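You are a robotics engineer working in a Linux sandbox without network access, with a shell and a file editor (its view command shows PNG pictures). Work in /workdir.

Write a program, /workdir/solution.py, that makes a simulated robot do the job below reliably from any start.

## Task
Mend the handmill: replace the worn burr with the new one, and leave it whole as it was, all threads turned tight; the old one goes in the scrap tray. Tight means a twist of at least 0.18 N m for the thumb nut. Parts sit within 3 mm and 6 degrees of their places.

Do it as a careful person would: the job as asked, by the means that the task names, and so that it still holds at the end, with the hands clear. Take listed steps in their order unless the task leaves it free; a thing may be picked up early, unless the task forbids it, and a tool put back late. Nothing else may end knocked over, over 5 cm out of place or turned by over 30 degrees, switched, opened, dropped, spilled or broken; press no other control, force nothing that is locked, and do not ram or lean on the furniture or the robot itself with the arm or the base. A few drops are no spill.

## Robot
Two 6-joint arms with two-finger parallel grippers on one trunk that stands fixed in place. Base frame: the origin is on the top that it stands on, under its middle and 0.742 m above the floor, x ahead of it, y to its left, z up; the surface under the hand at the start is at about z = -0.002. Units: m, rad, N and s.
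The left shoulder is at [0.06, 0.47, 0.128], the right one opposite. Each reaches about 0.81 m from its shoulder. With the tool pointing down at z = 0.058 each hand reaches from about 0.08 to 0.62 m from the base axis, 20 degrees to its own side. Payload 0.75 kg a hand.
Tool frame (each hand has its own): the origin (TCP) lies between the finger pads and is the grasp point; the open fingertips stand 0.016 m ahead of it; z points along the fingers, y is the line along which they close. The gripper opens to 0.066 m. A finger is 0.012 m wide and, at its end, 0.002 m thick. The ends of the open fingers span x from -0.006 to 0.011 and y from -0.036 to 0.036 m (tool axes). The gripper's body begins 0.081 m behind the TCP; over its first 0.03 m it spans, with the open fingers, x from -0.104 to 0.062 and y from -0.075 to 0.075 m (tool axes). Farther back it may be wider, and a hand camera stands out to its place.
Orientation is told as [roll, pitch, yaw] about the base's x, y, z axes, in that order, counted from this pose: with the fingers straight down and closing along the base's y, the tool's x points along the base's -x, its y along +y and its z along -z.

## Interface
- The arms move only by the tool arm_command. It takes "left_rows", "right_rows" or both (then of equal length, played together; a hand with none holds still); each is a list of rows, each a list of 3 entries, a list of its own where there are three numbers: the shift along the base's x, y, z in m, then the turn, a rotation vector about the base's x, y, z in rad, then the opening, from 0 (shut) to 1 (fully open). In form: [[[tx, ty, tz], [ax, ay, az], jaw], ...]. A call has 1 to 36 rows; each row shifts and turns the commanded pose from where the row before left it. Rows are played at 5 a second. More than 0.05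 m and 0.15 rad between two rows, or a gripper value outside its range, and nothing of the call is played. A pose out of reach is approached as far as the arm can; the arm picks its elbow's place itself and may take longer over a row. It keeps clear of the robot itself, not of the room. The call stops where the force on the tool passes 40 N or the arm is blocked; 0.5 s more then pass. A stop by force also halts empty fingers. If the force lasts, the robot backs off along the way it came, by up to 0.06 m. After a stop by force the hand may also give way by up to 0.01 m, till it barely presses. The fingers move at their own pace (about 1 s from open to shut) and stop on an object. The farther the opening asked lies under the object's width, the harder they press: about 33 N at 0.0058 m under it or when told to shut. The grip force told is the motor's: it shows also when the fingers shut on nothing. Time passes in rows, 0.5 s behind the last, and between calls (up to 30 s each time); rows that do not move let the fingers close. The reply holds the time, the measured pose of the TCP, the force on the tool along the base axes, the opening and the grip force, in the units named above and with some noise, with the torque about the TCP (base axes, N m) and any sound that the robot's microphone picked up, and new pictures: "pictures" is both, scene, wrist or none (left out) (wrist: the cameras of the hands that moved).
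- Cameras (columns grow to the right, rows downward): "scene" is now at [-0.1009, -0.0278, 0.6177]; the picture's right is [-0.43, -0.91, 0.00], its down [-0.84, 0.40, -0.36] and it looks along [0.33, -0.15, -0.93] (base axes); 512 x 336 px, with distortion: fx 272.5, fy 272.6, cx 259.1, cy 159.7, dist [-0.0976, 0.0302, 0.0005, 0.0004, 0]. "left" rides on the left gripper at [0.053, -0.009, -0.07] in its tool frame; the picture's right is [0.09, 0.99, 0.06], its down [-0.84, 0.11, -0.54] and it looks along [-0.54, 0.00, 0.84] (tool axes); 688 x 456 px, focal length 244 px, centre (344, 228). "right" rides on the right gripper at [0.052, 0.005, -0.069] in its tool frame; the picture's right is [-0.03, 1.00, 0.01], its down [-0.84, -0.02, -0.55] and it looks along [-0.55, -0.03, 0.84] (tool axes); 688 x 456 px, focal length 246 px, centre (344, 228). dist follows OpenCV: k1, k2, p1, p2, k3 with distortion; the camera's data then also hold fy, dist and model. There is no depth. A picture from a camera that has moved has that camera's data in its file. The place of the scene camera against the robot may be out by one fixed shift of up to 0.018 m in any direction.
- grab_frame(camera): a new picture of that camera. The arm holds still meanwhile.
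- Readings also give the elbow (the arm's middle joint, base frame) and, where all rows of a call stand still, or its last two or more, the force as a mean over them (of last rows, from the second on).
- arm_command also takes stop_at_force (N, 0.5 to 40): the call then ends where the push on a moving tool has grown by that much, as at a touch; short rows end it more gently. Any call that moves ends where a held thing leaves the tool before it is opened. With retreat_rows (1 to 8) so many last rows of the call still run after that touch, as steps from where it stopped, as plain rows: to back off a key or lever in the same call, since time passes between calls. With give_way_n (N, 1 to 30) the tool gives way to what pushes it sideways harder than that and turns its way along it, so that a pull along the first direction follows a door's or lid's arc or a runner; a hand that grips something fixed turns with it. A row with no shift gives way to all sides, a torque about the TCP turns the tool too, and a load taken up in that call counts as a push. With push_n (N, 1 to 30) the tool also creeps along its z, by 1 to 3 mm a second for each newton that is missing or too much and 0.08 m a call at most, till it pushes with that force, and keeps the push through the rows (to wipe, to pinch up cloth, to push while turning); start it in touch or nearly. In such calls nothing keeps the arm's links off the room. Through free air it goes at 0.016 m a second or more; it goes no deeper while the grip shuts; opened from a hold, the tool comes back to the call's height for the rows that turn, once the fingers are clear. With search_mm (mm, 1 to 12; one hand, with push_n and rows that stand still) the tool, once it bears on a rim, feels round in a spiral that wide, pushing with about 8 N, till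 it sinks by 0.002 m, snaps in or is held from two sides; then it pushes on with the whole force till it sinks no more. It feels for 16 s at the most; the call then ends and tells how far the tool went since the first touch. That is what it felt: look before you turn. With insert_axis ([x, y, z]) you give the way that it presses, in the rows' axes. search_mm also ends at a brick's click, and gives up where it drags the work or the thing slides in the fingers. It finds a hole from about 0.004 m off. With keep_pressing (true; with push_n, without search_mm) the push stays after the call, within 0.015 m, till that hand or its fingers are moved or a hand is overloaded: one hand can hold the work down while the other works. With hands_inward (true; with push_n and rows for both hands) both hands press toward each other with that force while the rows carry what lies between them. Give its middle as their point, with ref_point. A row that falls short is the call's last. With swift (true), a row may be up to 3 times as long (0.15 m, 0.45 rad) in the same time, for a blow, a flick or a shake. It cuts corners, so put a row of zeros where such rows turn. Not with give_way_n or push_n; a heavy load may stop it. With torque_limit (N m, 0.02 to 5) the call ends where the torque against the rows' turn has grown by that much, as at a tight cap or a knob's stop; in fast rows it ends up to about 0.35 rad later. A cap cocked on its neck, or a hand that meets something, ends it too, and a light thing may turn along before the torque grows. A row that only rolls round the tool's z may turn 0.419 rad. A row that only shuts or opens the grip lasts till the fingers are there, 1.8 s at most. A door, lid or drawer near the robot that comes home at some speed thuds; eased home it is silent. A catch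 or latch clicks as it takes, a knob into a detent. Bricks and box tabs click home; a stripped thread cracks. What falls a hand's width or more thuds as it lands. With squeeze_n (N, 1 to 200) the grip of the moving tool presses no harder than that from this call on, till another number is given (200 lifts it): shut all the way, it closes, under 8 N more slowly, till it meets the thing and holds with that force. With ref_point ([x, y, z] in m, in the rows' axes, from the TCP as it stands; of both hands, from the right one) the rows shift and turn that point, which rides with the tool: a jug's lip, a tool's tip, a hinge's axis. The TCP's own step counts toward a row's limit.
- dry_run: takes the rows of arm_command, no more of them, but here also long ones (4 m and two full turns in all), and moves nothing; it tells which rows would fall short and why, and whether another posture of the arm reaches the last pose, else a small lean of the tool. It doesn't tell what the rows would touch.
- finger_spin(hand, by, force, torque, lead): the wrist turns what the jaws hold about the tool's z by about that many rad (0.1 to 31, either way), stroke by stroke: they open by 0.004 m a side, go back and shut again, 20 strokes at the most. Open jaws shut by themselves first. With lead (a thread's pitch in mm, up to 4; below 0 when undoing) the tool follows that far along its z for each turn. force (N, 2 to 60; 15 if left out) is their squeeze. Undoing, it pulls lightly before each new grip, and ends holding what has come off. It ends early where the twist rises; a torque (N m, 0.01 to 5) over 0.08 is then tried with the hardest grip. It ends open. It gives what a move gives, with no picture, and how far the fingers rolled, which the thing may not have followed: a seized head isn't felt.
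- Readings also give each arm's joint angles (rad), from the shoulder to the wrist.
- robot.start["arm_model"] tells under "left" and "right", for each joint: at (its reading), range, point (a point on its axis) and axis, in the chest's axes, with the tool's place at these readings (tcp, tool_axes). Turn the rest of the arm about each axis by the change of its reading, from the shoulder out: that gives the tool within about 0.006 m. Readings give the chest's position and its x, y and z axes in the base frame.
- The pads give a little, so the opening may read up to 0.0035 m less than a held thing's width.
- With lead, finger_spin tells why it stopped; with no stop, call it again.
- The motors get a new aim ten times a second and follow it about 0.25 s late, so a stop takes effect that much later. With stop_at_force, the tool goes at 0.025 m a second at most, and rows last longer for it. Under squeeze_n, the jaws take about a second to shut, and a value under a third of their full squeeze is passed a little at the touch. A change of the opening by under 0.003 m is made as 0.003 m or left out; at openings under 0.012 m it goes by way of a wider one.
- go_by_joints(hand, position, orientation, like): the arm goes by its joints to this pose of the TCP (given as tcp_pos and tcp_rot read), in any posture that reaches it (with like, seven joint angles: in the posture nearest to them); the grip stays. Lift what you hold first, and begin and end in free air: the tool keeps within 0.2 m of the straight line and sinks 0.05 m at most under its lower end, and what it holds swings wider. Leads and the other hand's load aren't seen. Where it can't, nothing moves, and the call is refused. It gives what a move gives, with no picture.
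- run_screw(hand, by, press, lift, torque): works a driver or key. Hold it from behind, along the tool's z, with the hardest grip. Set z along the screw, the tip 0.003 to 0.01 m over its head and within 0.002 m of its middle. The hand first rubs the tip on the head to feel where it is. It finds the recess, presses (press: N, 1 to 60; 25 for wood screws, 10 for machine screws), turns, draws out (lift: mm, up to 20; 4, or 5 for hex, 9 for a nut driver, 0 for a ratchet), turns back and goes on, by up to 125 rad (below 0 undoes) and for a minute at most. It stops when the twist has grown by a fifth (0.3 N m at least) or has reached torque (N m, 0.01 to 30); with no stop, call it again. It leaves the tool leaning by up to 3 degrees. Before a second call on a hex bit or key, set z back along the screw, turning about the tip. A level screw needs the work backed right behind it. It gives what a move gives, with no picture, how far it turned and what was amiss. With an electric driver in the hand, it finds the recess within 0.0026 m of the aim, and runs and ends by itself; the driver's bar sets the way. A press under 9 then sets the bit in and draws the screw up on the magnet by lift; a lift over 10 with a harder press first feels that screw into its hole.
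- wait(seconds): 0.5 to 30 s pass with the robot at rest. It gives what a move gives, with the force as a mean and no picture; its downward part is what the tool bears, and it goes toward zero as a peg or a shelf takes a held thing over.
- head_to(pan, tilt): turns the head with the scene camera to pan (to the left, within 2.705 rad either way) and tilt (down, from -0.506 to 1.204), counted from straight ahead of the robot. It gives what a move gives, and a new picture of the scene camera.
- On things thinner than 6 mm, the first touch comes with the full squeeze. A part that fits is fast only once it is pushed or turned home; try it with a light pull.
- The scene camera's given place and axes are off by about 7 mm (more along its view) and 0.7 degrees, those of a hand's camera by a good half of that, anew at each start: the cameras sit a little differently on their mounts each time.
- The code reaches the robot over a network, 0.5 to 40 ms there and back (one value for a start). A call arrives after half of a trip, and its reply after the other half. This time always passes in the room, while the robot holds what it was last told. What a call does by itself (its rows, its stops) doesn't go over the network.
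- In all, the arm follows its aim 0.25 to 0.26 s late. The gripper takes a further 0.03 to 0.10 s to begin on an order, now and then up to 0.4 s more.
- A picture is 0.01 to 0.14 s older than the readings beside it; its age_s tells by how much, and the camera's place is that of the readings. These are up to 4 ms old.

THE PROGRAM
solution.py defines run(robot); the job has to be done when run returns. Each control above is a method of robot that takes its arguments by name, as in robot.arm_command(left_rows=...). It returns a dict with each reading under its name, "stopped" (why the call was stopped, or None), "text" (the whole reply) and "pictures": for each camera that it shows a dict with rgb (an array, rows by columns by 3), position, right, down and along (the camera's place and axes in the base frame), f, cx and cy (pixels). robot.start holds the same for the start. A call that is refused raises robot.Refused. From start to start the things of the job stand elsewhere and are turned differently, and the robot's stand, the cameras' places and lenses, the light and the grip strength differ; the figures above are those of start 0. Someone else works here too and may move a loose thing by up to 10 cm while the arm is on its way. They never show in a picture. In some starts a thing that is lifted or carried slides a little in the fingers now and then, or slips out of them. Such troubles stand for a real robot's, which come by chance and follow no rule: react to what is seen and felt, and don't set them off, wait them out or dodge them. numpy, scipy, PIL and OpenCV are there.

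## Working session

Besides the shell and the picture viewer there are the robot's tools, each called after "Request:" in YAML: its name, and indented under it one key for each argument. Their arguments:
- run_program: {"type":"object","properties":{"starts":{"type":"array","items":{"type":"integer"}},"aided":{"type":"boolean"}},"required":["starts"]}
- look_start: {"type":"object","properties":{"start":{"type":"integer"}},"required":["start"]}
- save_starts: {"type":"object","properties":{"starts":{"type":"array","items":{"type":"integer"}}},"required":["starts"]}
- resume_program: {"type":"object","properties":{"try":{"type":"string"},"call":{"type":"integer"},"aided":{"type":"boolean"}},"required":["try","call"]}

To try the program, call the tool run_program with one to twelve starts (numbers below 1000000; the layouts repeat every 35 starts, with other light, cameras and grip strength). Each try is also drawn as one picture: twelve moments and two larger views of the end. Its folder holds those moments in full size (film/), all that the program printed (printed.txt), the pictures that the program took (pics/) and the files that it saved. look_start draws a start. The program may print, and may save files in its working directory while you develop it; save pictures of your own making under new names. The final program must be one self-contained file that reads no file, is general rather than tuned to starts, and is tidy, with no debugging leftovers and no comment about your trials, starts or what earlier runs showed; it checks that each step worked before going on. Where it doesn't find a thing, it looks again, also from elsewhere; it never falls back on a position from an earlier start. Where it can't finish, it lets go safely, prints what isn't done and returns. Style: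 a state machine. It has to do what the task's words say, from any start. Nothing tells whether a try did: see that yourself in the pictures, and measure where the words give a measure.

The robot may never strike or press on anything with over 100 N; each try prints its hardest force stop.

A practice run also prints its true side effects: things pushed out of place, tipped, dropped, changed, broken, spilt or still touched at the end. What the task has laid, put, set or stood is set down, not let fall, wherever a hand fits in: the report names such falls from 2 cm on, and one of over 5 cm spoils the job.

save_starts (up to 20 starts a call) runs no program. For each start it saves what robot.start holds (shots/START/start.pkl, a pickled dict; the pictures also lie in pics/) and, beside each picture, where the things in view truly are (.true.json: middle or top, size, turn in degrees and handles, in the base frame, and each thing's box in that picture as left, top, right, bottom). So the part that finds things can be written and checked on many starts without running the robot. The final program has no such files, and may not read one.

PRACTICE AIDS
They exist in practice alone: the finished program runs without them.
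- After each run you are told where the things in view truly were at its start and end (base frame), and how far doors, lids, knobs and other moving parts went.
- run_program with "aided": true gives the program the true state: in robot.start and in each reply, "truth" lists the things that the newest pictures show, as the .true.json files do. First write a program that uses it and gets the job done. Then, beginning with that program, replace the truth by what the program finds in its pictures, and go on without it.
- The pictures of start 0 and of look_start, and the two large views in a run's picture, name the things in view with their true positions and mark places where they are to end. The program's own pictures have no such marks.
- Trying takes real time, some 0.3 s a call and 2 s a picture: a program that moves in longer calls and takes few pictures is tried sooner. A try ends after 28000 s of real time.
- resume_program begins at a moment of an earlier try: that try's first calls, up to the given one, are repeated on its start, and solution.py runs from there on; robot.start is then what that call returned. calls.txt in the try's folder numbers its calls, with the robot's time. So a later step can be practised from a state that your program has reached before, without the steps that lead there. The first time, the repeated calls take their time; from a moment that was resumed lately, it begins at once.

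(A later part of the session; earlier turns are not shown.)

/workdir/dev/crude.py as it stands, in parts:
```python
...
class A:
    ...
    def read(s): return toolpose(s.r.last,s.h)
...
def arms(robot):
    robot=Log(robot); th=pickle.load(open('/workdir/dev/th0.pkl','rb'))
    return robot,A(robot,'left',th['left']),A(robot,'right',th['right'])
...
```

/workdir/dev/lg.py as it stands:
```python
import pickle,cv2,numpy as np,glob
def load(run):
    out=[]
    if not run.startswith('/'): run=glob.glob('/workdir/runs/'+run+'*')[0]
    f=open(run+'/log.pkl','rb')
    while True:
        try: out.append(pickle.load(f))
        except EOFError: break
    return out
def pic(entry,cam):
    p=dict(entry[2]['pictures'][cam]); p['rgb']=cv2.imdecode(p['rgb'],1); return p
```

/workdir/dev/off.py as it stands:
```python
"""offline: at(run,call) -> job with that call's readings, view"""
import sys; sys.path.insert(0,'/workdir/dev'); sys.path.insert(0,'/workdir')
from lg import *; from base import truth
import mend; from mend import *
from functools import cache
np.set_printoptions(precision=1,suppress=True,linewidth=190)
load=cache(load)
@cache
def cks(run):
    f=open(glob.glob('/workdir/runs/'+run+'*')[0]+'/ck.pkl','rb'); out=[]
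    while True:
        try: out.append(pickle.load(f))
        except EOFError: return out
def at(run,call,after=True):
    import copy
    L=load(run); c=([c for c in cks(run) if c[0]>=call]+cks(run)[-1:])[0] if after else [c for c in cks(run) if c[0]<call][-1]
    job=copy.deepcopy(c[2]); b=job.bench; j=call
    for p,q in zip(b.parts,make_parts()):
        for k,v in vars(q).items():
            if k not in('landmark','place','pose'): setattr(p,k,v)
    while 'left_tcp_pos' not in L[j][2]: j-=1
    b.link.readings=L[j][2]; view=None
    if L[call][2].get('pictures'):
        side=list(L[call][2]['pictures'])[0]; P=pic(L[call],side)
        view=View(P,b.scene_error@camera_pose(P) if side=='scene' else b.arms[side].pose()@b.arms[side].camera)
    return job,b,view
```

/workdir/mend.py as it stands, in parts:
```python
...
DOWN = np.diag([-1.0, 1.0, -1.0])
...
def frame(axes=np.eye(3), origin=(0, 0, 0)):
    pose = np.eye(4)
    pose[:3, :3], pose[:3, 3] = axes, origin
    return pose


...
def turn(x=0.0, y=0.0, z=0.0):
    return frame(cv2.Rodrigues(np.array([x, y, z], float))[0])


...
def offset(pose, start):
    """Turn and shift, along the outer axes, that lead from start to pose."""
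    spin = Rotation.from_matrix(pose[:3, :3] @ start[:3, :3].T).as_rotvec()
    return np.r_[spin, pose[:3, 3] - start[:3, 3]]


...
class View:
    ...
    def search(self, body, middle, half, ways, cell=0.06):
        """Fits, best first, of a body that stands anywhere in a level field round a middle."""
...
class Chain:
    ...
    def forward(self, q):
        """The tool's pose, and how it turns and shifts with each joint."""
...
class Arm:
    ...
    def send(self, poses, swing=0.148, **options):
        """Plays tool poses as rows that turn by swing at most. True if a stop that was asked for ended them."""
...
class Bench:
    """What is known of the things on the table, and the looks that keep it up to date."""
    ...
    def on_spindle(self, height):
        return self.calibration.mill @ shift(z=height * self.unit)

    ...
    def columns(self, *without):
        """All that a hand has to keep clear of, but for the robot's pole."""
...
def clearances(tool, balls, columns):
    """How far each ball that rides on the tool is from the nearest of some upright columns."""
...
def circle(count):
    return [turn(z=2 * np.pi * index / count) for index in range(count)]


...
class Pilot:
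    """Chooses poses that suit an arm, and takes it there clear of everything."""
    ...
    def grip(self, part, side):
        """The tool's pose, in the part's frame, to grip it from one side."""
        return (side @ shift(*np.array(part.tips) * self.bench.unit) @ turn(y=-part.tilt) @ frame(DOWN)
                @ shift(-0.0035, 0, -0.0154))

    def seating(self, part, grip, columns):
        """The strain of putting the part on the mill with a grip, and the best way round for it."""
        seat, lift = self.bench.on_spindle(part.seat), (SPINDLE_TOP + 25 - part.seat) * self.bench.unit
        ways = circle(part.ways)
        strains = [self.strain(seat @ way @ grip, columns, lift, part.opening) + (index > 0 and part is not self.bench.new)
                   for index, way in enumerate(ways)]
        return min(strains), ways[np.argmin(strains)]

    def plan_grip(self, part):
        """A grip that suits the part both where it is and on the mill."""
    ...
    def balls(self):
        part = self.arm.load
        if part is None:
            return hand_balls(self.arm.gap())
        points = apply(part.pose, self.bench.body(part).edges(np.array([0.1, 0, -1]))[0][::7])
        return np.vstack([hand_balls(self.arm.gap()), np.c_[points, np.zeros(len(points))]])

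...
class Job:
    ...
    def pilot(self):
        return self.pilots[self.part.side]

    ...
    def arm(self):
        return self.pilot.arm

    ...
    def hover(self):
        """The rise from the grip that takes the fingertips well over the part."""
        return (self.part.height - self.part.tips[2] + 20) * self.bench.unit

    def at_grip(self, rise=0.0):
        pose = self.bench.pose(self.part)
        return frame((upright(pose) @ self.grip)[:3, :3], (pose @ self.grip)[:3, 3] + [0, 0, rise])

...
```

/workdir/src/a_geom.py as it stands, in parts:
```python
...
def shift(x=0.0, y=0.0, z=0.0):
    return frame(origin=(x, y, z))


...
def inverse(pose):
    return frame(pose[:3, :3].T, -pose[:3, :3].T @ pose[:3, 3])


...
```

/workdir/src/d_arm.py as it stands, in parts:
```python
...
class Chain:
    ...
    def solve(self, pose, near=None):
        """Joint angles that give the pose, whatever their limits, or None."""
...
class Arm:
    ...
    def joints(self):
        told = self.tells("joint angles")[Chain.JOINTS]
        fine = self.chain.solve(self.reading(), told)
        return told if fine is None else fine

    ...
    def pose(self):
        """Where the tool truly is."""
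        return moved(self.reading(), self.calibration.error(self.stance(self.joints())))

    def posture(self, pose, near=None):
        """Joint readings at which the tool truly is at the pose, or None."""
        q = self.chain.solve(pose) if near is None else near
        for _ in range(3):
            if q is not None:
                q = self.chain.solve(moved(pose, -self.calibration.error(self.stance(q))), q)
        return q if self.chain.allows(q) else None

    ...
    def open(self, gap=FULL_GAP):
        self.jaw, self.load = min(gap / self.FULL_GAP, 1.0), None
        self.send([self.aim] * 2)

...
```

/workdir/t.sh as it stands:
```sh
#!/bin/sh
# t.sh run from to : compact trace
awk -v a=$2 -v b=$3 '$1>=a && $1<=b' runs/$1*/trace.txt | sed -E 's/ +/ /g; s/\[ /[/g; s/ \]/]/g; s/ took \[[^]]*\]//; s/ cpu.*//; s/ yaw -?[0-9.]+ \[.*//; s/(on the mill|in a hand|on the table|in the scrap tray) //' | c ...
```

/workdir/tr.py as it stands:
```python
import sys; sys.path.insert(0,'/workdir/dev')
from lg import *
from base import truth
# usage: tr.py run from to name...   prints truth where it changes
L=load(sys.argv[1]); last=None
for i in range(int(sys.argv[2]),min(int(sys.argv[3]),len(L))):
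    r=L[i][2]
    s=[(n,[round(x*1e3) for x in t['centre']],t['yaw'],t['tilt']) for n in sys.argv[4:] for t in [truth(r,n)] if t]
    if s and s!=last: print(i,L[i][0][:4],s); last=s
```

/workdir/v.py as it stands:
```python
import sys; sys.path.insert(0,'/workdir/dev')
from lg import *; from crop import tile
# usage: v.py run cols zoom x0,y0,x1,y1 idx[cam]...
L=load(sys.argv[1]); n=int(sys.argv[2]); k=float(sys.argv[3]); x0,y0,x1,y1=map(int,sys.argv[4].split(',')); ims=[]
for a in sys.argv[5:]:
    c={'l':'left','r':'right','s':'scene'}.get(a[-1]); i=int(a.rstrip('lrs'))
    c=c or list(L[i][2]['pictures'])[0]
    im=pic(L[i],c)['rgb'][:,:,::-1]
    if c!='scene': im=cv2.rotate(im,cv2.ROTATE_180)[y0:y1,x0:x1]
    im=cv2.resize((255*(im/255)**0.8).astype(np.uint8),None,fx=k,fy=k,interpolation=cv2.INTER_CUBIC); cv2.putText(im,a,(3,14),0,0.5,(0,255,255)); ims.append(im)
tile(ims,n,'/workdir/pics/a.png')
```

View /workdir/pics/a.png

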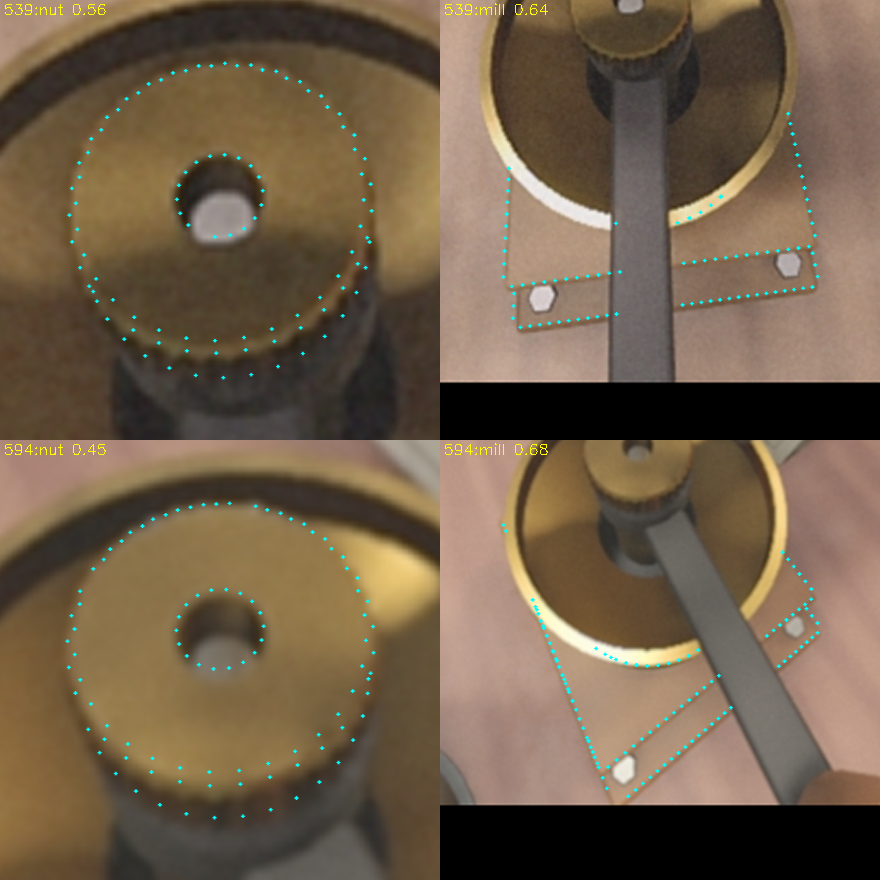

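```bash
cd /workdir && for s in 1 2 3 7; do echo == $s $(grep -E "^[0-9]+ (ALIGN|START_THREAD|TIGHTEN)" runs/026_start$s/trace.txt | cut -d' ' -f1,2 | head -3); a=$(grep -m1 ALIGN runs/026_start$s/trace.txt | cut -d' ' -f1); b=$(grep -m1 TIGHTEN runs/026_start$s/trace.txt | cut -d' ' -f1); python3 tr.py 026_start$s $a $((b+25)) crank | sed -E "s/ arm_| grab|\[\('crank', \[[-0-9]+, [-0-9]+,|\)\]|\.0|\]//g" | tr '\n' '|'; echo; python3 tr.py 026_start$s 0 110 crank | sed -E "s/ arm_| grab|\[\('crank', \[[-0-9]+, [-0-9]+,|\)\]|\.0|\]//g" | tr '\n' '|'; echo; done; ./t.sh 026_start3 470 510 | grep -E "screw|!"
```

```text
== 1 414 ALIGN 437 START_THREAD 495 TIGHTEN
414  175, -83, 2|416  173, -84, 6|481  174, -85, 4|488  176, -85, 1|493  176, -85, 0|519  176, -85, 0|
0 star  176, -83, 0|44  176, 155, 2|45  176, 155, 1|46  176, 155, 2|47  176, 155, 1|54  175, -95, 4|
== 2 444 ALIGN 472 START_THREAD 536 TIGHTEN
444  175, -91, 0|445  175, -91, 0|446  171, -91, 7|512  172, -91, 6|518  173, -92, 4|523  174, -92, 2|528  175, -92, 0|
0 star  174, -91, 2|44  173, -90, 3|
== 3 413 ALIGN 437 START_THREAD 478 TIGHTEN
413  175, -87, 2|414  175, -86, 3|416  173, -88, 6|462  174, -88, 5|463  174, -88, 5|470  175, -89, 2|476  176, -89, 0|
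0 star  176, -85, 0|43  176, -165, 1|44  176, -141, 1|51  176, -139, 1|52  175, -139, 3|
== 7 395 ALIGN 421 START_THREAD 474 TIGHTEN
395  173, -98, 1|396  173, -96, 1|398  171, -97, 6|454  171, -98, 5|455  171, -98, 5|465  173, -98, 2|471  173, -98, 2|472  174, -98, 0|491  174, -98, 0|493  174, -99, 0|
0 star  172, -95, 4|45  171, -94, 5|94  170, -95, 7|
471 screw False q6 -2.739 twist 0.06 gap 0.0266 [3.6 -0. 9.9] [-1.2 4. -0.9]
476 ! ['stopped in row 24 (left hand): the torque grew by the amount asked; the commanded pose is now the measured one']
476 screw True q6 -0.429 twist -0.17 gap 0.0262 [0.3 0.3 10.4] [0.7 0.1 3.9]
479 screw False q6 2.838 twist 0.06 gap 0.0462 [-0.2 -3.4 11.5] [-1.9 4.2 -2.3]
480 screw False q6 2.812 twist 0.02 gap 0.0462 [-0.5 -3. 11.5] [-1.9 5.8 -1.7]
481 screw False q6 2.783 twist 0.04 gap 0.0462 [-0. -3.2 11.6] [-2.6 5.4 -2.]
482 screw False q6 2.767 twist 0.06 gap 0.0462 [-0.3 -1.4 11.7] [-1.7 4.2 -0.8]
483 screw False q6 2.740 twist 0.04 gap 0.0462 [-0.2 -1.8 11.7] [-0.9 5.5 -2.4]
484 screw False q6 2.717 twist 0.08 gap 0.0462 [-0.3 -1.8 11.7] [-1.8 6.1 -2.6]
485 screw False q6 2.694 twist 0.07 gap 0.0462 [-0.3 -1.8 11.8] [-1.4 6. -1.8]
491 screw False q6 2.837 twist 0.21 gap 0.0267 [2.7 -0.1 10.7] [1.4 -1.7 0.3]
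492 screw False q6 2.810 twist 0.15 gap 0.0266 [2.8 -0. 10.6] [1.5 -3.5 1.4]
493 screw False q6 2.780 twist 0.14 gap 0.0265 [3.1 0.1 10.7] [0.4 -3. 1.3]
494 screw False q6 2.761 twist 0.14 gap 0.0265 [3.1 0.1 10.7] [0.2 -1.8 0.5]
495 screw False q6 2.737 twist 0.22 gap 0.0263 [3.1 0.2 10.7] [0.1 -1.9 0.1]
496 screw False q6 2.712 twist 0.23 gap 0.0263 [3.2 0.4 10.7] [1.3 -5.2 0.8]
497 screw False q6 2.689 twist 0.26 gap 0.0263 [3.3 0.5 10.7] [1.1 -5.2 0.9]
498 screw False q6 2.661 twist 0.29 gap 0.0263 [3.4 0.5 10.7] [1.8 -3.2 0.]
499 screw False q6 2.638 twist 0.28 gap 0.0263 [3.4 0.5 10.7] [2.6 -5.6 -0.6]
500 screw False q6 2.616 twist 0.27 gap 0.0263 [3.5 0.6 10.5] [1.3 -5.2 -0.3]
501 screw False q6 2.590 twist 0.32 gap 0.0263 [3.7 0.5 10.6] [0.2 -2.5 0.1]
502 screw False q6 2.566 twist 0.33 gap 0.0263 [3.7 0.5 10.6] [0.6 -1.1 -0.7]
503 screw False q6 2.540 twist 0.33 gap 0.0263 [3.8 0.4 10.6] [-0.1 -1.4 -0.4]
504 screw False q6 2.517 twist 0.34 gap 0.0263 [3.9 0.4 10.5] [0.4 -2.6 0.2]
505 screw False q6 2.489 twist 0.32 gap 0.0263 [4. 0.4 10.6] [0.7 -4.7 2.3]
506 screw False q6 2.468 twist 0.37 gap 0.0263 [4.1 0.4 10.6] [1.2 -2.3 -0.5]
507 screw False q6 2.439 twist 0.41 gap 0.0263 [4.1 0.4 10.7] [0. -2.7 -0.2]
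508 screw False q6 2.413 twist 0.44 gap 0.0263 [4.2 0.4 10.7] [0.6 -2.9 0.1]
```

```bash
cd /workdir && cat > /tmp/t.py <<'E'
import sys,time; sys.path.insert(0,'/workdir/dev')
from off import *
def why(job,goal):
    p=job.pilot; arm=p.arm; cols=job.bench.columns(); balls=p.balls()
    print('start',arm.pose()[:3,3]*1e3,np.round(arm.joints(),2).tolist(),'goal',goal[:3,3]*1e3,arm.posture(goal),np.round(arm.chain.solve(goal),2).tolist())
    print('limits',np.round(arm.chain.limits,2).tolist())
    for e in (arm.pose(),goal):
        c=np.array([clearances(e,balls,[k]) for k in cols]); i,j=np.unravel_index(c.argmin(),c.shape); print(' room',c.min()*1e3,cols[i]*1e3,balls[j]*1e3)
        print(' up',[int(h*1e3) for h in np.arange(e[2,3],0.4,0.015) if arm.posture(shift(z=h-e[2,3])@e) is not None])
job,b,v=at('026_start4',156); job.grip=job.pilot.plan_grip(job.part); why(job,job.at_grip(job.hover()))
job,b,v=at('026_start7',260); part=job.part; way=job.pilot.seating(part,inverse(part.pose),b.columns())[1]; why(job,b.on_spindle(203)@way@inverse(part.pose))
job,b,v=at('026_start6',252); job.grip=job.pilot.plan_grip(job.part); why(job,job.at_grip(job.hover()))
L=load('026_start6')
for i in range(249,262): print(i,L[i][2].get('right_tcp_pos'),L[i][2].get('right_joint angles'),L[i][2].get('right_elbow'),[l[60:] for l in L[i][2]['text'].split('\n') if 'reach' in l])
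E
export OMP_NUM_THREADS=1 OPENBLAS_NUM_THREADS=1; python3 /tmp/t.py | cut -c1-260; python3 v.py 026_start2 3 0.62 0,0,688,456 262 263 265
```

```text
start [132.3  62.  269.9] [1.39, 0.0, 1.45, 0.01, 1.39, -0.04] goal [141.4 -62.2 240.5] None [1.41, 0.79, 0.29, 0.03, 1.97, -0.26]
limits [[-2.98, 2.98], [-1.75, 1.15], [0.45, 3.04], [-1.6, 1.6], [0.25, 2.13], [-2.98, 2.98]]
 room 113.9969684846927 [145.2 -31.4  14.9 174.5] [  4. -15.   8.   5.]
 up [269, 284, 299, 314, 329, 344, 359, 374, 389]
 room 47.71686017843296 [ 135.9 -115.8   12.4  207.5] [ 4. 15.  8.  5.]
 up []
start [ 184.1 -150.1   46.3] [1.05, 0.51, 1.6, 0.26, 1.7, -2.78] goal [201.2  35.7 211.6] [ 1.4  0.2  1.5 -0.4  0.9  0.6] [1.4, 0.18, 1.53, -0.36, 0.84, 0.6]
limits [[-2.98, 2.98], [-1.75, 1.15], [0.45, 3.04], [-1.6, 1.6], [0.25, 2.13], [-2.98, 2.98]]
 room 39.50613493479344 [239.6  -3.7  24.7  54.1] [ 58.   0. -85.  28.]
 up [46, 61, 76, 91, 106, 121, 136, 151, 166, 181, 196]
 room 30.227769881390863 [203.6  39.2   4.  171.9] [ 2.9 25.7 23.1  0. ]
 up [211, 226, 241, 256, 271, 286, 301, 316, 331, 346, 361, 376, 391]
start [ 163.6 -343.1   55.6] [1.42, -0.11, 2.51, -0.42, 1.31, 2.67] goal [ 164.  -347.6   37.9] [ 1.4 -0.1  2.5 -0.4  1.2  2.8] [1.42, -0.04, 2.53, -0.46, 1.23, 2.69]
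limits [[-2.98, 2.98], [-1.75, 1.15], [0.45, 3.04], [-1.6, 1.6], [0.25, 2.13], [-2.98, 2.98]]
 room 33.445511967154246 [ 144.  -360.     4.     9.4] [  4. -33.   8.   5.]
 up [55, 70, 85, 100, 115, 130, 145, 160, 175, 190, 205, 220, 235, 250, 265, 280, 295]
 room 15.639156112458748 [ 144.  -360.     4.     9.4] [  4. -33.   8.   5.]
 up [37, 52, 67, 82, 97, 112, 127, 142, 157, 172, 187, 202, 217, 232, 247, 262, 277, 292]
249 None None None []
250 [0.2012, -0.1994, 0.12] [1.052, -0.187, 0.0, 2.154, 0.066, 1.045, 0.072] [0.0609, -0.467, 0.4341] []
251 [0.158, -0.3486, 0.0561] [1.415, -0.12, 0.0, 2.508, -0.417, 1.311, 2.667] [0.064, -0.447, 0.4331] []
252 [0.1582, -0.3485, 0.0554] [1.415, -0.115, 0.0, 2.508, -0.419, 1.309, 2.672] [0.0641, -0.4451, 0.4331] ["ow 1 (row 1: the arm would meet the robot's body; short by 0.004 m and 0.0 rad)"]
253 [0.1582, -0.3485, 0.0554] [1.415, -0.113, 0.0, 2.508, -0.419, 1.309, 2.672] [0.0641, -0.4451, 0.4331] []
254 [0.1599, -0.3525, 0.0783] [1.415, -0.19, 0.0, 2.487, -0.422, 1.401, 2.655] [0.0601, -0.4681, 0.434] []
255 [0.1599, -0.3525, 0.0784] [1.415, -0.19, 0.0, 2.487, -0.422, 1.403, 2.655] [0.0601, -0.4681, 0.434] []
256 [0.1618, -0.352, 0.0757] [1.412, -0.185, 0.0, 2.492, -0.429, 1.388, 2.672] [0.0611, -0.4669, 0.4342] ["ow 1 (row 1: the arm would meet the robot's body; short by 0.005 m and 0.017 rad)"]
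257 [0.1619, -0.3521, 0.0756] [1.412, -0.185, 0.0, 2.492, -0.431, 1.388, 2.672] [0.0611, -0.4669, 0.4342] []
258 [0.1638, -0.3556, 0.0989] [1.403, -0.251, 0.0, 2.461, -0.433, 1.482, 2.653] [0.057, -0.4871, 0.4331] []
259 [0.1637, -0.3556, 0.0989] [1.403, -0.251, 0.0, 2.461, -0.433, 1.482, 2.653] [0.057, -0.4871, 0.4331] []
260 [0.1647, -0.3577, 0.088] [1.398, -0.223, 0.0, 2.484, -0.436, 1.442, 2.693] [0.059, -0.4778, 0.4339] ["ow 3 (row 3: the arm would meet the robot's body; short by 0.017 m and 0.017 rad)"]
261 [0.1647, -0.3577, 0.088] [1.398, -0.223, 0.0, 2.484, -0.436, 1.442, 2.693] [0.059, -0.4778, 0.4339] []
```

View /workdir/pics/a.png

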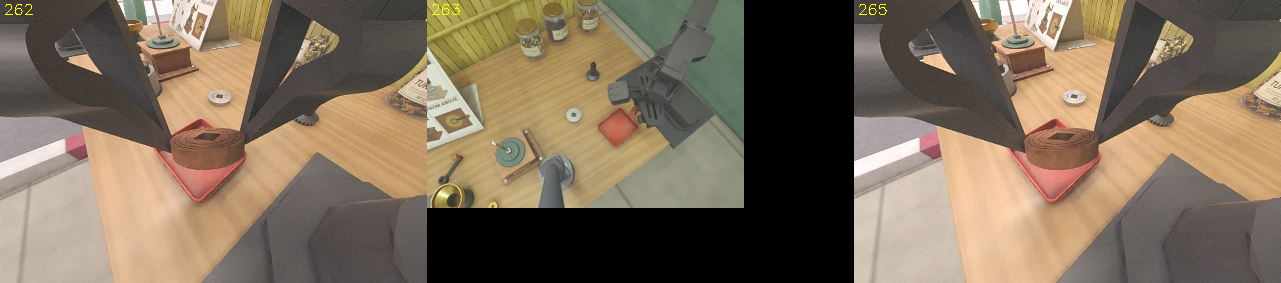

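```bash
cd /workdir && cat > solution.py <<'E'
import sys,re; sys.path.insert(0,'/workdir/dev'); sys.path.insert(0,'/workdir')
from mend import *
def run(robot):
    b=Bench(robot); arm=b.arms['right']
    def low(tool,jaw,show=False):
        q0=arm.joints(); q1=arm.chain.solve(shift(z=0.13)@tool)
        if q1 is None: return 'noik'
        P=[arm.aim]+[arm.chain.forward(q)[0] for q in np.linspace(q0,q1,5)[1:]]+[shift(z=z)@tool for z in np.arange(0.12,-0.001,-0.01)]
        rows=[[offset(e,s)[3:].tolist(),offset(e,s)[:3].tolist(),jaw] for s,e in zip(P,P[1:])]
        t=robot.dry_run(right_rows=rows)['text']
        if show: print(t[:600])
        m=re.search(r'rows? (\d+)',t)
        return (str(170-10*int(m[1]))+('b' if 'body' in t else '?')) if m and 'short' in t else '-'
    low(shift(0.1,-0.33,0.02)@turn(z=1.57)@frame(DOWN),1,True)
    for jaw in (0,1):
        arm.jaw=jaw; arm.send([arm.aim]*2); print('jaw',jaw)
        for y in (-0.28,-0.3,-0.32,-0.34,-0.37,-0.42):
            print(y,[low(shift(x,y,0.02)@turn(z=1.57)@frame(DOWN),jaw) for x in (0,0.06,0.11,0.13,0.15,0.17,0.19,0.21)])
    p=Pilot(b,arm)
    for x,y in ((0.164,-0.35),):
        print([(15*i,low(shift(x,y,-0.007)@p.grip(b.new,w),1)) for i,w in enumerate(circle(24))])
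E
grep -h "new burr" truth_all.txt | awk '{print NR-1,$3,$4}' | tr -d '[,' | awk '{d=sqrt(($2-0.06)^2+($3+0.47)^2); if(d<0.24) print $0,d}'
```

```text
6 0.164 -0.35 0.158795
9 0.041 -0.261 0.209862
12 0.159 -0.285 0.209824
20 0.002 -0.337 0.145097
21 0.186 -0.313 0.201308
28 -0.003 -0.319 0.163615
```

Request:
run_program:
  starts: [6]
  aided: true

```text
start 6: the program ran to its end; ended at 7 s after 123 calls; force stops 0; side effects: none; picture: runs/027_start6/film.png
truly, at the start (base frame, m): new burr middle [0.164, -0.35, -0.001], turned 33.0 degrees; runner with its shaft middle [0.138, 0.082, 0.123], turned -86.0 degrees; brass hopper middle [0.138, 0.082, 0.104], turned -86.0 degrees; crank middle [0.141, 0.041, 0.173], turned -86.0 degrees; thumb nut middle [0.138, 0.082, 0.175], turned 106.0 degrees; scrap tray top [0.226, -0.162, -0.004], turned 126.0 degrees; leaflet middle [0.337, 0.392, 0.128], turned -90.0 degrees; scrap tray middle [0.226, -0.162, 0.003], turned 126.0 degrees; sealed herb jar middle [0.521, -0.115, 0.068], turned -54.0 degrees; sealed herb jar middle [0.51, -0.259, 0.068], turned -79.0 degrees
truly, at the end (base frame, m): new burr middle [0.164, -0.35, -0.001], turned 33.0 degrees; runner with its shaft middle [0.138, 0.082, 0.123], turned -86.0 degrees; brass hopper middle [0.138, 0.082, 0.104], turned -86.0 degrees; crank middle [0.141, 0.041, 0.173], turned -86.0 degrees; thumb nut middle [0.138, 0.082, 0.175], turned 106.0 degrees; scrap tray top [0.226, -0.162, -0.004], turned 126.0 degrees; leaflet middle [0.337, 0.392, 0.128], turned -90.0 degrees; scrap tray middle [0.226, -0.162, 0.003], turned 126.0 degrees; sealed herb jar middle [0.521, -0.115, 0.068], turned -54.0 degrees; sealed herb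 jar middle [0.51, -0.259, 0.068], turned -79.0 degrees
right hand would fall short: row 16, 17 (row 16: the arm would meet the robot's body; short by 0.005 m and 0.0 rad; no clear posture reaches the last pose from here; it does with the tool turned by [-0.192, -0.192, 0.0] rad about the base axes)
jaw 0
-0.28 ['-', '-', '-', '-', '-', '-', '-', '-']
-0.3 ['-', '-', '-', '-', '-', '-', '-', '-']
-0.32 ['-', '-', '-', '-', '-', '-', '-', '-']
-0.34 ['20b', '30b', '-', '-', '-', '-', '-', '-']
-0.37 ['70b', '70b', '70b', '70b', '40b', '10b', '-', '-']
-0.42 ['80b', '100b', '90b', '70b', '70b', '60b', '20b', '-']
jaw 1
-0.28 ['-', '-', '-', '-', '-', '-', '-', '-']
-0.3 ['-', '-', '-', '-', '-', '-', '-', '-']
-0.32 ['-', '-', '-', '-', '-', '-', '-', '-']
-0.34 ['20b', '10b', '20b', '10b', '-', '-', '-', '-']
-0.37 ['70b', '70b', '70b', '70b', '60b', '60b', '30b', '0b']
-0.42 ['100b', '110b', '100b', '100b', '80b', '60b', '60b', '50b']
[(0, '70b'), (15, '70b'), (30, '50b'), (45, '60b'), (60, '60b'), (75, '70b'), (90, '50b'), (105, '60b'), (120, '60b'), (135, '60b'), (150, '50b'), (165, '30b'), (180, '-'), (195, '-'), (210, '-'), (225, '130?'), (240, '-'), (255, '-'), (270, '-'), (285, '-'), (300, '10b'), (315, '50b'), (330, '60b'), (345, '60b')]
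```

```bash
cd /workdir && python3 - <<'E'
s=open('solution.py').read()
s=s[:s.index("    low(shift(0.1,-0.33")]+'''    p=Pilot(b,arm)
    for x,y in ((0.002,-0.337),(-0.003,-0.319),(0.164,-0.35)):
      for tilt in (0.68,0.3):
        b.new.tilt=tilt; out=[]
        for h in range(240,346,15) if x<0.1 else range(180,301,15):
            for back in range(-12,22,3):
                r=low(shift(x,y,-0.004)@turn(z=np.radians(h))@shift(x=-back*MM)@p.grip(b.new,frame()),1)
                if r=='-' or r[-1]!='b': break
            out.append((h,back,r))
        print(x,y,tilt,out)
'''
open('solution.py','w').write(s)
E
```

```text
(no output)
```

Request:
run_program:
  starts: [20]
  aided: true

```text
start 20: the program ran to its end; ended at 1 s after 145 calls; force stops 0; side effects: none; picture: runs/028_start20/film.png
truly, at the start (base frame, m): new burr middle [0.002, -0.337, 0.006], turned 106.0 degrees; runner with its shaft middle [0.136, 0.077, 0.134], turned -84.0 degrees; brass hopper middle [0.136, 0.077, 0.114], turned -84.0 degrees; crank middle [0.14, 0.036, 0.189], turned -84.0 degrees; thumb nut middle [0.136, 0.077, 0.187], turned -84.0 degrees; scrap tray top [0.243, -0.244, 0.003], turned -74.0 degrees; leaflet middle [0.365, 0.438, 0.131], turned -84.0 degrees; scrap tray middle [0.243, -0.244, 0.01], turned -74.0 degrees; sealed herb jar middle [0.55, -0.254, 0.071], turned -79.0 degrees; sealed herb jar middle [0.506, -0.127, 0.071], turned -46.0 degrees; sealed herb jar middle [0.565, -0.405, 0.071], turned -79.0 degrees
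truly, at the end (base frame, m): new burr middle [0.002, -0.337, 0.006], turned 106.0 degrees; runner with its shaft middle [0.136, 0.077, 0.134], turned -84.0 degrees; brass hopper middle [0.136, 0.077, 0.114], turned -84.0 degrees; crank middle [0.14, 0.036, 0.189], turned -84.0 degrees; thumb nut middle [0.136, 0.077, 0.187], turned -84.0 degrees; scrap tray top [0.243, -0.244, 0.003], turned -74.0 degrees; leaflet middle [0.365, 0.438, 0.131], turned -84.0 degrees; scrap tray middle [0.243, -0.244, 0.01], turned -74.0 degrees; sealed herb jar middle [0.55, -0.254, 0.071], turned -79.0 degrees; sealed herb jar middle [0.506, -0.127, 0.071], turned -46.0 degrees; sealed herb jar middle [0.565, -0.405, 0.071], turned -79.0 degrees
0.002 -0.337 0.68 [(240, 6, '-'), (255, -3, '-'), (270, -9, '-'), (285, -12, '-'), (300, -12, '130?'), (315, -12, '-'), (330, -3, '-'), (345, 6, '-')]
0.002 -0.337 0.3 [(240, 21, '-'), (255, 6, '-'), (270, -9, '-'), (285, -12, '-'), (300, -12, '80?'), (315, -9, '-'), (330, 3, '-'), (345, 21, '-')]
-0.003 -0.319 0.68 [(240, -12, '-'), (255, -12, '-'), (270, -12, '-'), (285, -12, '20?'), (300, -12, '120?'), (315, -12, '-'), (330, -12, '-'), (345, -12, '-')]
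-0.003 -0.319 0.3 [(240, 3, '-'), (255, -12, '-'), (270, -12, '-'), (285, -12, '-'), (300, -12, '-'), (315, -12, '-'), (330, -12, '-'), (345, 3, '-')]
0.164 -0.35 0.68 [(180, -12, '-'), (195, -12, '-'), (210, -12, '-'), (225, -12, '120?'), (240, -12, '-'), (255, -12, '-'), (270, -12, '-'), (285, -12, '-'), (300, 0, '-')]
0.164 -0.35 0.3 [(180, 9, '-'), (195, -6, '-'), (210, -12, '-'), (225, -12, '120?'), (240, -12, '-'), (255, -12, '-'), (270, -9, '-'), (285, 6, '-'), (300, 21, '-')]
```

```bash
cd /workdir && cp dev/sol_dev.py solution.py && cat solution.py && cat build.sh && wc -l src/*.py && cat src/a_geom.py src/b_parts.py
```

```text
import sys; sys.path.insert(0,'/workdir/dev')
import wrap
def run(robot): wrap.go(robot)
cd /workdir; cat src/*.py > mend.py
  261 src/a_geom.py
   86 src/b_parts.py
  242 src/c_view.py
  286 src/d_arm.py
  398 src/e_bench.py
  446 src/f_job.py
 1719 total
"""Mends the handmill: takes it apart, swaps the worn burr for the new one and rebuilds it.

Things are found by fitting their outlines to the pictures. The mill is screwed down, so it
also serves as the reference against which the arms' readings are corrected.
"""
from collections import namedtuple
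from contextlib import suppress
from dataclasses import dataclass, field
from functools import cached_property
from itertools import product

import cv2
import numpy as np
from scipy.spatial.transform import Rotation

MM = 0.001
DOWN = np.diag([-1.0, 1.0, -1.0])
norm = np.linalg.norm


# ---------------------------------------------------------------------------- poses

def frame(axes=np.eye(3), origin=(0, 0, 0)):
    pose = np.eye(4)
    pose[:3, :3], pose[:3, 3] = axes, origin
    return pose


def shift(x=0.0, y=0.0, z=0.0):
    return frame(origin=(x, y, z))


def turn(x=0.0, y=0.0, z=0.0):
    return frame(cv2.Rodrigues(np.array([x, y, z], float))[0])


def inverse(pose):
    return frame(pose[:3, :3].T, -pose[:3, :3].T @ pose[:3, 3])


def apply(pose, points):
    return np.asarray(points) @ pose[:3, :3].T + pose[:3, 3]


def squared_up(columns):
    u, _, v = np.linalg.svd(np.transpose(columns))
    return u @ v


def offset(pose, start):
    """Turn and shift, along the outer axes, that lead from start to pose."""
    spin = Rotation.from_matrix(pose[:3, :3] @ start[:3, :3].T).as_rotvec()
    return np.r_[spin, pose[:3, 3] - start[:3, 3]]


def moved(start, step):
    return frame(turn(*step[:3])[:3, :3] @ start[:3, :3], start[:3, 3] + step[3:])


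def heading(pose):
    return np.arctan2(pose[1, 0], pose[0, 0])


def lean(pose):
    return np.arccos(np.clip(pose[2, 2], -1, 1))


def upright(pose):
    return shift(*pose[:3, 3]) @ turn(z=heading(pose))


def apart(a, b):
    """Level distance between two poses."""
    return norm(a[:2, 3] - b[:2, 3])


def wrap(angle, period=2 * np.pi):
    return (angle + period / 2) % period - period / 2


def span(half, step):
    count = int(half / step + 1e-6)
    return np.arange(-count, count + 1) * step


# ---------------------------------------------------------------------------- shapes
# Each piece gives the edges that an eye would see on it, as rows of point and tangent, and
# tells which points it hides from that eye. Pieces are measured in mm.

def line(a, b, count=None):
    a, b = np.asarray(a, float), np.asarray(b, float)
    length = norm(b - a)
    count = count or int(length ** 0.7) + 1
    share = (np.arange(count)[:, None] + 0.8) / (count + 0.6)
    return np.hstack([a + share * (b - a), np.tile((b - a) / length, (count, 1))])


def ring(radius, z):
    count = int(9 * radius ** 0.5)
    angle = (np.arange(count) + 0.5) * 2 * np.pi / count
    cos, sin = np.cos(angle), np.sin(angle)
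    return np.c_[radius * cos, radius * sin, 0 * cos + z, -sin, cos, 0 * cos]


class Turned:
    """A surface of revolution through (radius, z) corners; faint corners show no edge."""

    def __init__(self, *corners, faint=()):
        self.corners, self.faint = corners, faint

    def edges(self, eye):
        found = [ring(r, z) for i, (r, z) in enumerate(self.corners) if r and i not in self.faint]
        for (r0, z0), (r1, z1) in zip(self.corners, self.corners[1:]):
            if z1 - z0 < 3.5:
                continue
            cosine = (r0 + (r1 - r0) * (eye[2] - z0) / (z1 - z0)) / (norm(eye[:2]) + 1e-9)
            for side in (1, -1) if abs(cosine) < 0.9 else ():
                angle = np.arctan2(eye[1], eye[0]) + side * np.arccos(cosine)
                out = np.array([np.cos(angle), np.sin(angle)])
                found.append(line([*r0 * out, z0], [*r1 * out, z1]))
        return found

    def hides(self, points, eye):
        reach = norm(eye - points, axis=1)
        (x, y, z), (dx, dy, dz) = points.T, (eye - points).T / reach
        hidden = np.zeros(len(points), bool)
        for (r0, z0), (r1, z1) in zip(self.corners, self.corners[1:]):
            if z0 == z1:
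                t = (z0 - z) / dz
                r = np.hypot(x + t * dx, y + t * dy)
                hidden |= (t > 1.5) & (t < reach) & ((r - r0) * (r - r1) < 0)
                continue
            slope = (r1 - r0) / (z1 - z0)
            r = r0 + slope * (z - z0)
            a, b = dx * dx + dy * dy - (slope * dz) ** 2, x * dx + y * dy - r * slope * dz
            root = np.sqrt(b * b - a * (x * x + y * y - r * r))
            for t in ((root - b) / a, (-root - b) / a):
                hidden |= (t > 1.5) & (t < reach) & ((z + t * dz - z0) * (z + t * dz - z1) < 0)
        return hidden


class Block:
    """A solid between two rectangles, each given as (x from, x to, y from, y to, z)."""

    SKIN = 0.2

    def __init__(self, low, high):
        self.low, self.high = np.array(low, float), np.array(high, float)

    def corners(self):
        return [[(level[i], level[j], level[4]) for i, j in ((0, 2), (1, 2), (1, 3), (0, 3))]
                for level in (self.low, self.high)]

    def edges(self, eye):
        low, high = self.corners()
        return [line(high[i], other) for i in range(4) for other in (high[i - 1], low[i])]

    def outside(self, points):
        x, y, z = np.atleast_2d(points).T
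        share = (z[:, None] - self.low[4]) / (self.high[4] - self.low[4])
        x0, x1, y0, y1, _ = (self.low + share * (self.high - self.low)).T
        return np.c_[x0 - x, x - x1, y0 - y, y - y1, self.low[4] - z, z - self.high[4]] + self.SKIN

    def hides(self, points, eye):
        here, there = self.outside(points), self.outside(eye)
        crossing = here / (here - there)
        enters = np.where(there < here, crossing, 0).max(1)
        leaves = np.where(there < here, 1, crossing).min(1)
        return np.maximum(enters, 0) < np.minimum(leaves, 1)


class Board(Block):
    """A level board with rounded edges, of which only the outline shows."""

    SKIN = 0.8

    def edges(self, eye, rounding=1.7):
        found = []
        for out, (up, z) in product(((1, 0, 0), (0, 1, 0), (-1, 0, 0), (0, -1, 0)),
                                    ((1, self.high[4]), (-1, self.low[4]))):
            out, half = np.array(out, float), np.array([self.high[1], self.high[3], 0])
            along = np.array([-out[1], out[0], 0])
            middle = out * (half - rounding) + [0, 0, z - up * rounding]
            sight = eye - middle
            if (sight @ out > 0) != (up * sight[2] > 0):
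                normal = abs(sight[2]) * out + [0, 0, up * abs(sight @ out)]
                middle += rounding * normal / norm(normal)
                found.append(line(middle - along * half, middle + along * half))
        return found


class Hole(Block):
    """The mouth of a square hole."""

    def edges(self, eye):
        return super().edges(eye)[::2]

    def hides(self, points, eye):
        return np.zeros(len(points), bool)


def oblong(a, b, z):
    return -a, a, -b, b, z


def square(a, z):
    return oblong(a, a, z)


class Body:
    """Pieces, each at its own (x, y, z), that move together; unit turns their mm into m."""

    def __init__(self, pieces, unit=MM):
        self.pieces, self.unit = pieces, unit

    def edges(self, eye):
        rows = np.vstack([edge + np.r_[at, 0, 0, 0] for piece, at in self.pieces
                          for edge in piece.edges(eye / self.unit - at)])
        return rows[:, :3] * self.unit, rows[:, 3:]

    def hides(self, points, eye):
        with np.errstate(all="ignore"):
            return np.any([piece.hides(points / self.unit - at, eye / self.unit - at)
                           for piece, at in self.pieces], axis=0)


def placed(*pieces, x=0.0, z=0.0):
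    return [(piece, np.array([x, 0.0, z])) for piece in pieces]


def fingers(gap):
    """Both fingers in the tool frame, a little oversize, for what they hide."""
    pieces = []
    for side in (1, -1):
        def level(x0, x1, inner, outer, z):
            return (x0, x1, *sorted([side * (gap / MM / 2 + inner), side * (gap / MM / 2 + outer)]), z)
        tip, middle = level(-1.8, 9.7, -0.8, 3, 16.5), level(-17, 18, 3, 21, -25)
        pieces += [Block(middle, tip), Block(level(-32, 30, 7, 45, -66), middle)]
    return Body(placed(*pieces))


class FingerEdges:
    """The three sharp edges of each fingertip, which place a hand's camera on its tool."""

    def __init__(self, gap):
        self.half = gap / MM / 2

    def edges(self, eye):
        found = []
        for side in (1, -1):
            def at(x, out, z):
                return x, side * (self.half + out), z
            found += [line(at(-1.4, 0.1, 14.4), at(-18.9, 4.92, -34.6), 30),
                      line(at(-0.3, 0, 15.4), at(8.0, 0, 15.3), 8),
                      line(at(8.9, 2.43, 14.3), at(16.9, 19.28, -24.7), 30)]
        return found

    def hides(self, points, eye):
        return np.zeros(len(points), bool)


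# ---------------------------------------------------------------------------- the mill

SPINDLE_TOP = 183.0
MILL_BASE = placed(
    Board(oblong(75.1, 68.2, 0), oblong(75.1, 68.2, 8.3)),
    Block(square(53.6, 8.3), square(53.6, 62.0)),
    Board(square(58.8, 61.2), square(58.8, 63.6)),
    Turned((46.5, 63.6), (46.5, 67.2), (44.5, 69.5), (30.1, 69.5), (30.1, 73.3), (27, 76.5), (0, 76.5),
           faint=(2, 5)),
    Block(square(7.3, 76.5), square(7.3, 81.3)),
    Block(square(7.3, 81.3), square(6.1, 85.0)),
    Turned((3.8, 85.0), (3.8, 182.0), (2.8, SPINDLE_TOP), (0, SPINDLE_TOP), faint=(0, 1)))
BURR = placed(
    Turned((0, 0), (27.1, 0), (27.1, 12.4), (9, 12.4), faint=(3,)),
    Hole(square(8.1, 0), square(8.1, 12.4)))
RUNNER = placed(
    Turned((0, 0), (27.2, 0), (27.2, 8.0), (11.7, 13.0), (11.7, 72.5), (0, 72.5)),
    Block(square(6.8, 72.5), square(6.8, 82.2)),
    Block(square(6.8, 82.2), square(5.4, 84.1)),
    Turned((4.6, 84.1)))
HOPPER = placed(
    Turned((34.9, 0), (34.9, 34.6), (22.8, 44.3), (22.8, 52.9), (45.4, 69.7), (45.4, 84.2),
           (42.4, 84.2), (42.4, 71.8), (19.2, 54.1), (0, 44.0)))
CRANK = (placed(Turned((0, 0), (14.5, 0), (14.5, 12.5), (8, 12.5), (8, 0), faint=(3, 4)),
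                Hole(square(7.1, 0), square(7.1, 12.5)))
         + placed(Board(oblong(41, 6.7, 0), oblong(41, 6.7, 4.7)), x=50.5)
         + placed(Turned((5.7, 4.7), (5.7, 11.2), (10.5, 16.8), (11.9, 32.2), (10.8, 41.1), (0, 44.5),
                         faint=(1, 3)), x=82.9))
NUT = placed(Turned((10, 0), (10, 5.3), (14.5, 5.3), (14.5, 14.3), (13.7, 15.5), (4.1, 15.5), (0, 15.5),
                    faint=(0, 1)))

ON_MILL, IN_HAND, ON_TABLE = "on the mill", "in a hand", "on the table"
IN_TRAY, LOST = "in the scrap tray", "not found"


@dataclass(eq=False)
class Part:
    """A loose part of the mill. Lengths are in the mm of its pieces."""
    name: str
    pieces: list
    side: str                 # the hand that works on it
    seat: float               # height of its foot on the mill
    gates: tuple              # heights of its foot where it has to slip over something
    bulk: tuple               # upright columns that it fills: x, radius and top
    ways: int                 # how many ways round it fits
    tips: tuple               # where the middle of the fingertips goes to grip it
    tilt: float               # how far the fingers then point forward, rad
    width: float              # what lies between the pads
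    grips: int = 24           # from how many sides it can be gripped
    landmark: bool = False    # it still sits exactly as the maker put it
    place: str = ON_MILL
    pose: np.ndarray = field(default_factory=frame)    # against its seat, the tool or the room

    @property
    def height(self):
        return self.bulk[-1][2]

    @property
    def opening(self):
        return min(self.width + 17, 66) * MM


def make_parts():
    burr = dict(pieces=BURR, side="right", seat=76.5, gates=(SPINDLE_TOP, 85), bulk=((0, 27, 12.4),),
                ways=4, tips=(3.5, 0, 5.8), tilt=0.68, width=54.2)
    return (Part("thumb nut", NUT, "left", seat=174.1, gates=(SPINDLE_TOP,), bulk=((0, 14.4, 15.5),),
                 ways=12, tips=(-1.5, 0, 3.5), tilt=0.0, width=28.8),
            Part("crank", CRANK, "left", seat=161.7, gates=(SPINDLE_TOP, 173),
                 bulk=((0, 14.5, 12.5), (40, 14.5, 5), (83, 12, 44.5)),
                 ways=1, tips=(27, 0, -2), tilt=0.1, width=13.4, grips=2),
            Part("hopper", HOPPER, "left", seat=69.5, gates=(SPINDLE_TOP, 98, 78), bulk=((0, 45.4, 84.2),),
                 ways=12, tips=(0, 44, 74), tilt=0.35, width=3.0, landmark=True),
            Part("runner", RUNNER, "right", seat=88.9, gates=(SPINDLE_TOP, 97), bulk=((0, 27, 13), (0, 12, 84.1)),
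                 ways=4, tips=(4, 0, 44), tilt=0.5, width=23.0, landmark=True),
            Part("worn burr", landmark=True, **burr),
            Part("new burr", place=LOST, **burr))


class Trouble(Exception):
    """A step did not work out."""


class Slipped(Trouble):
    """The part is no longer in the fingers."""
```

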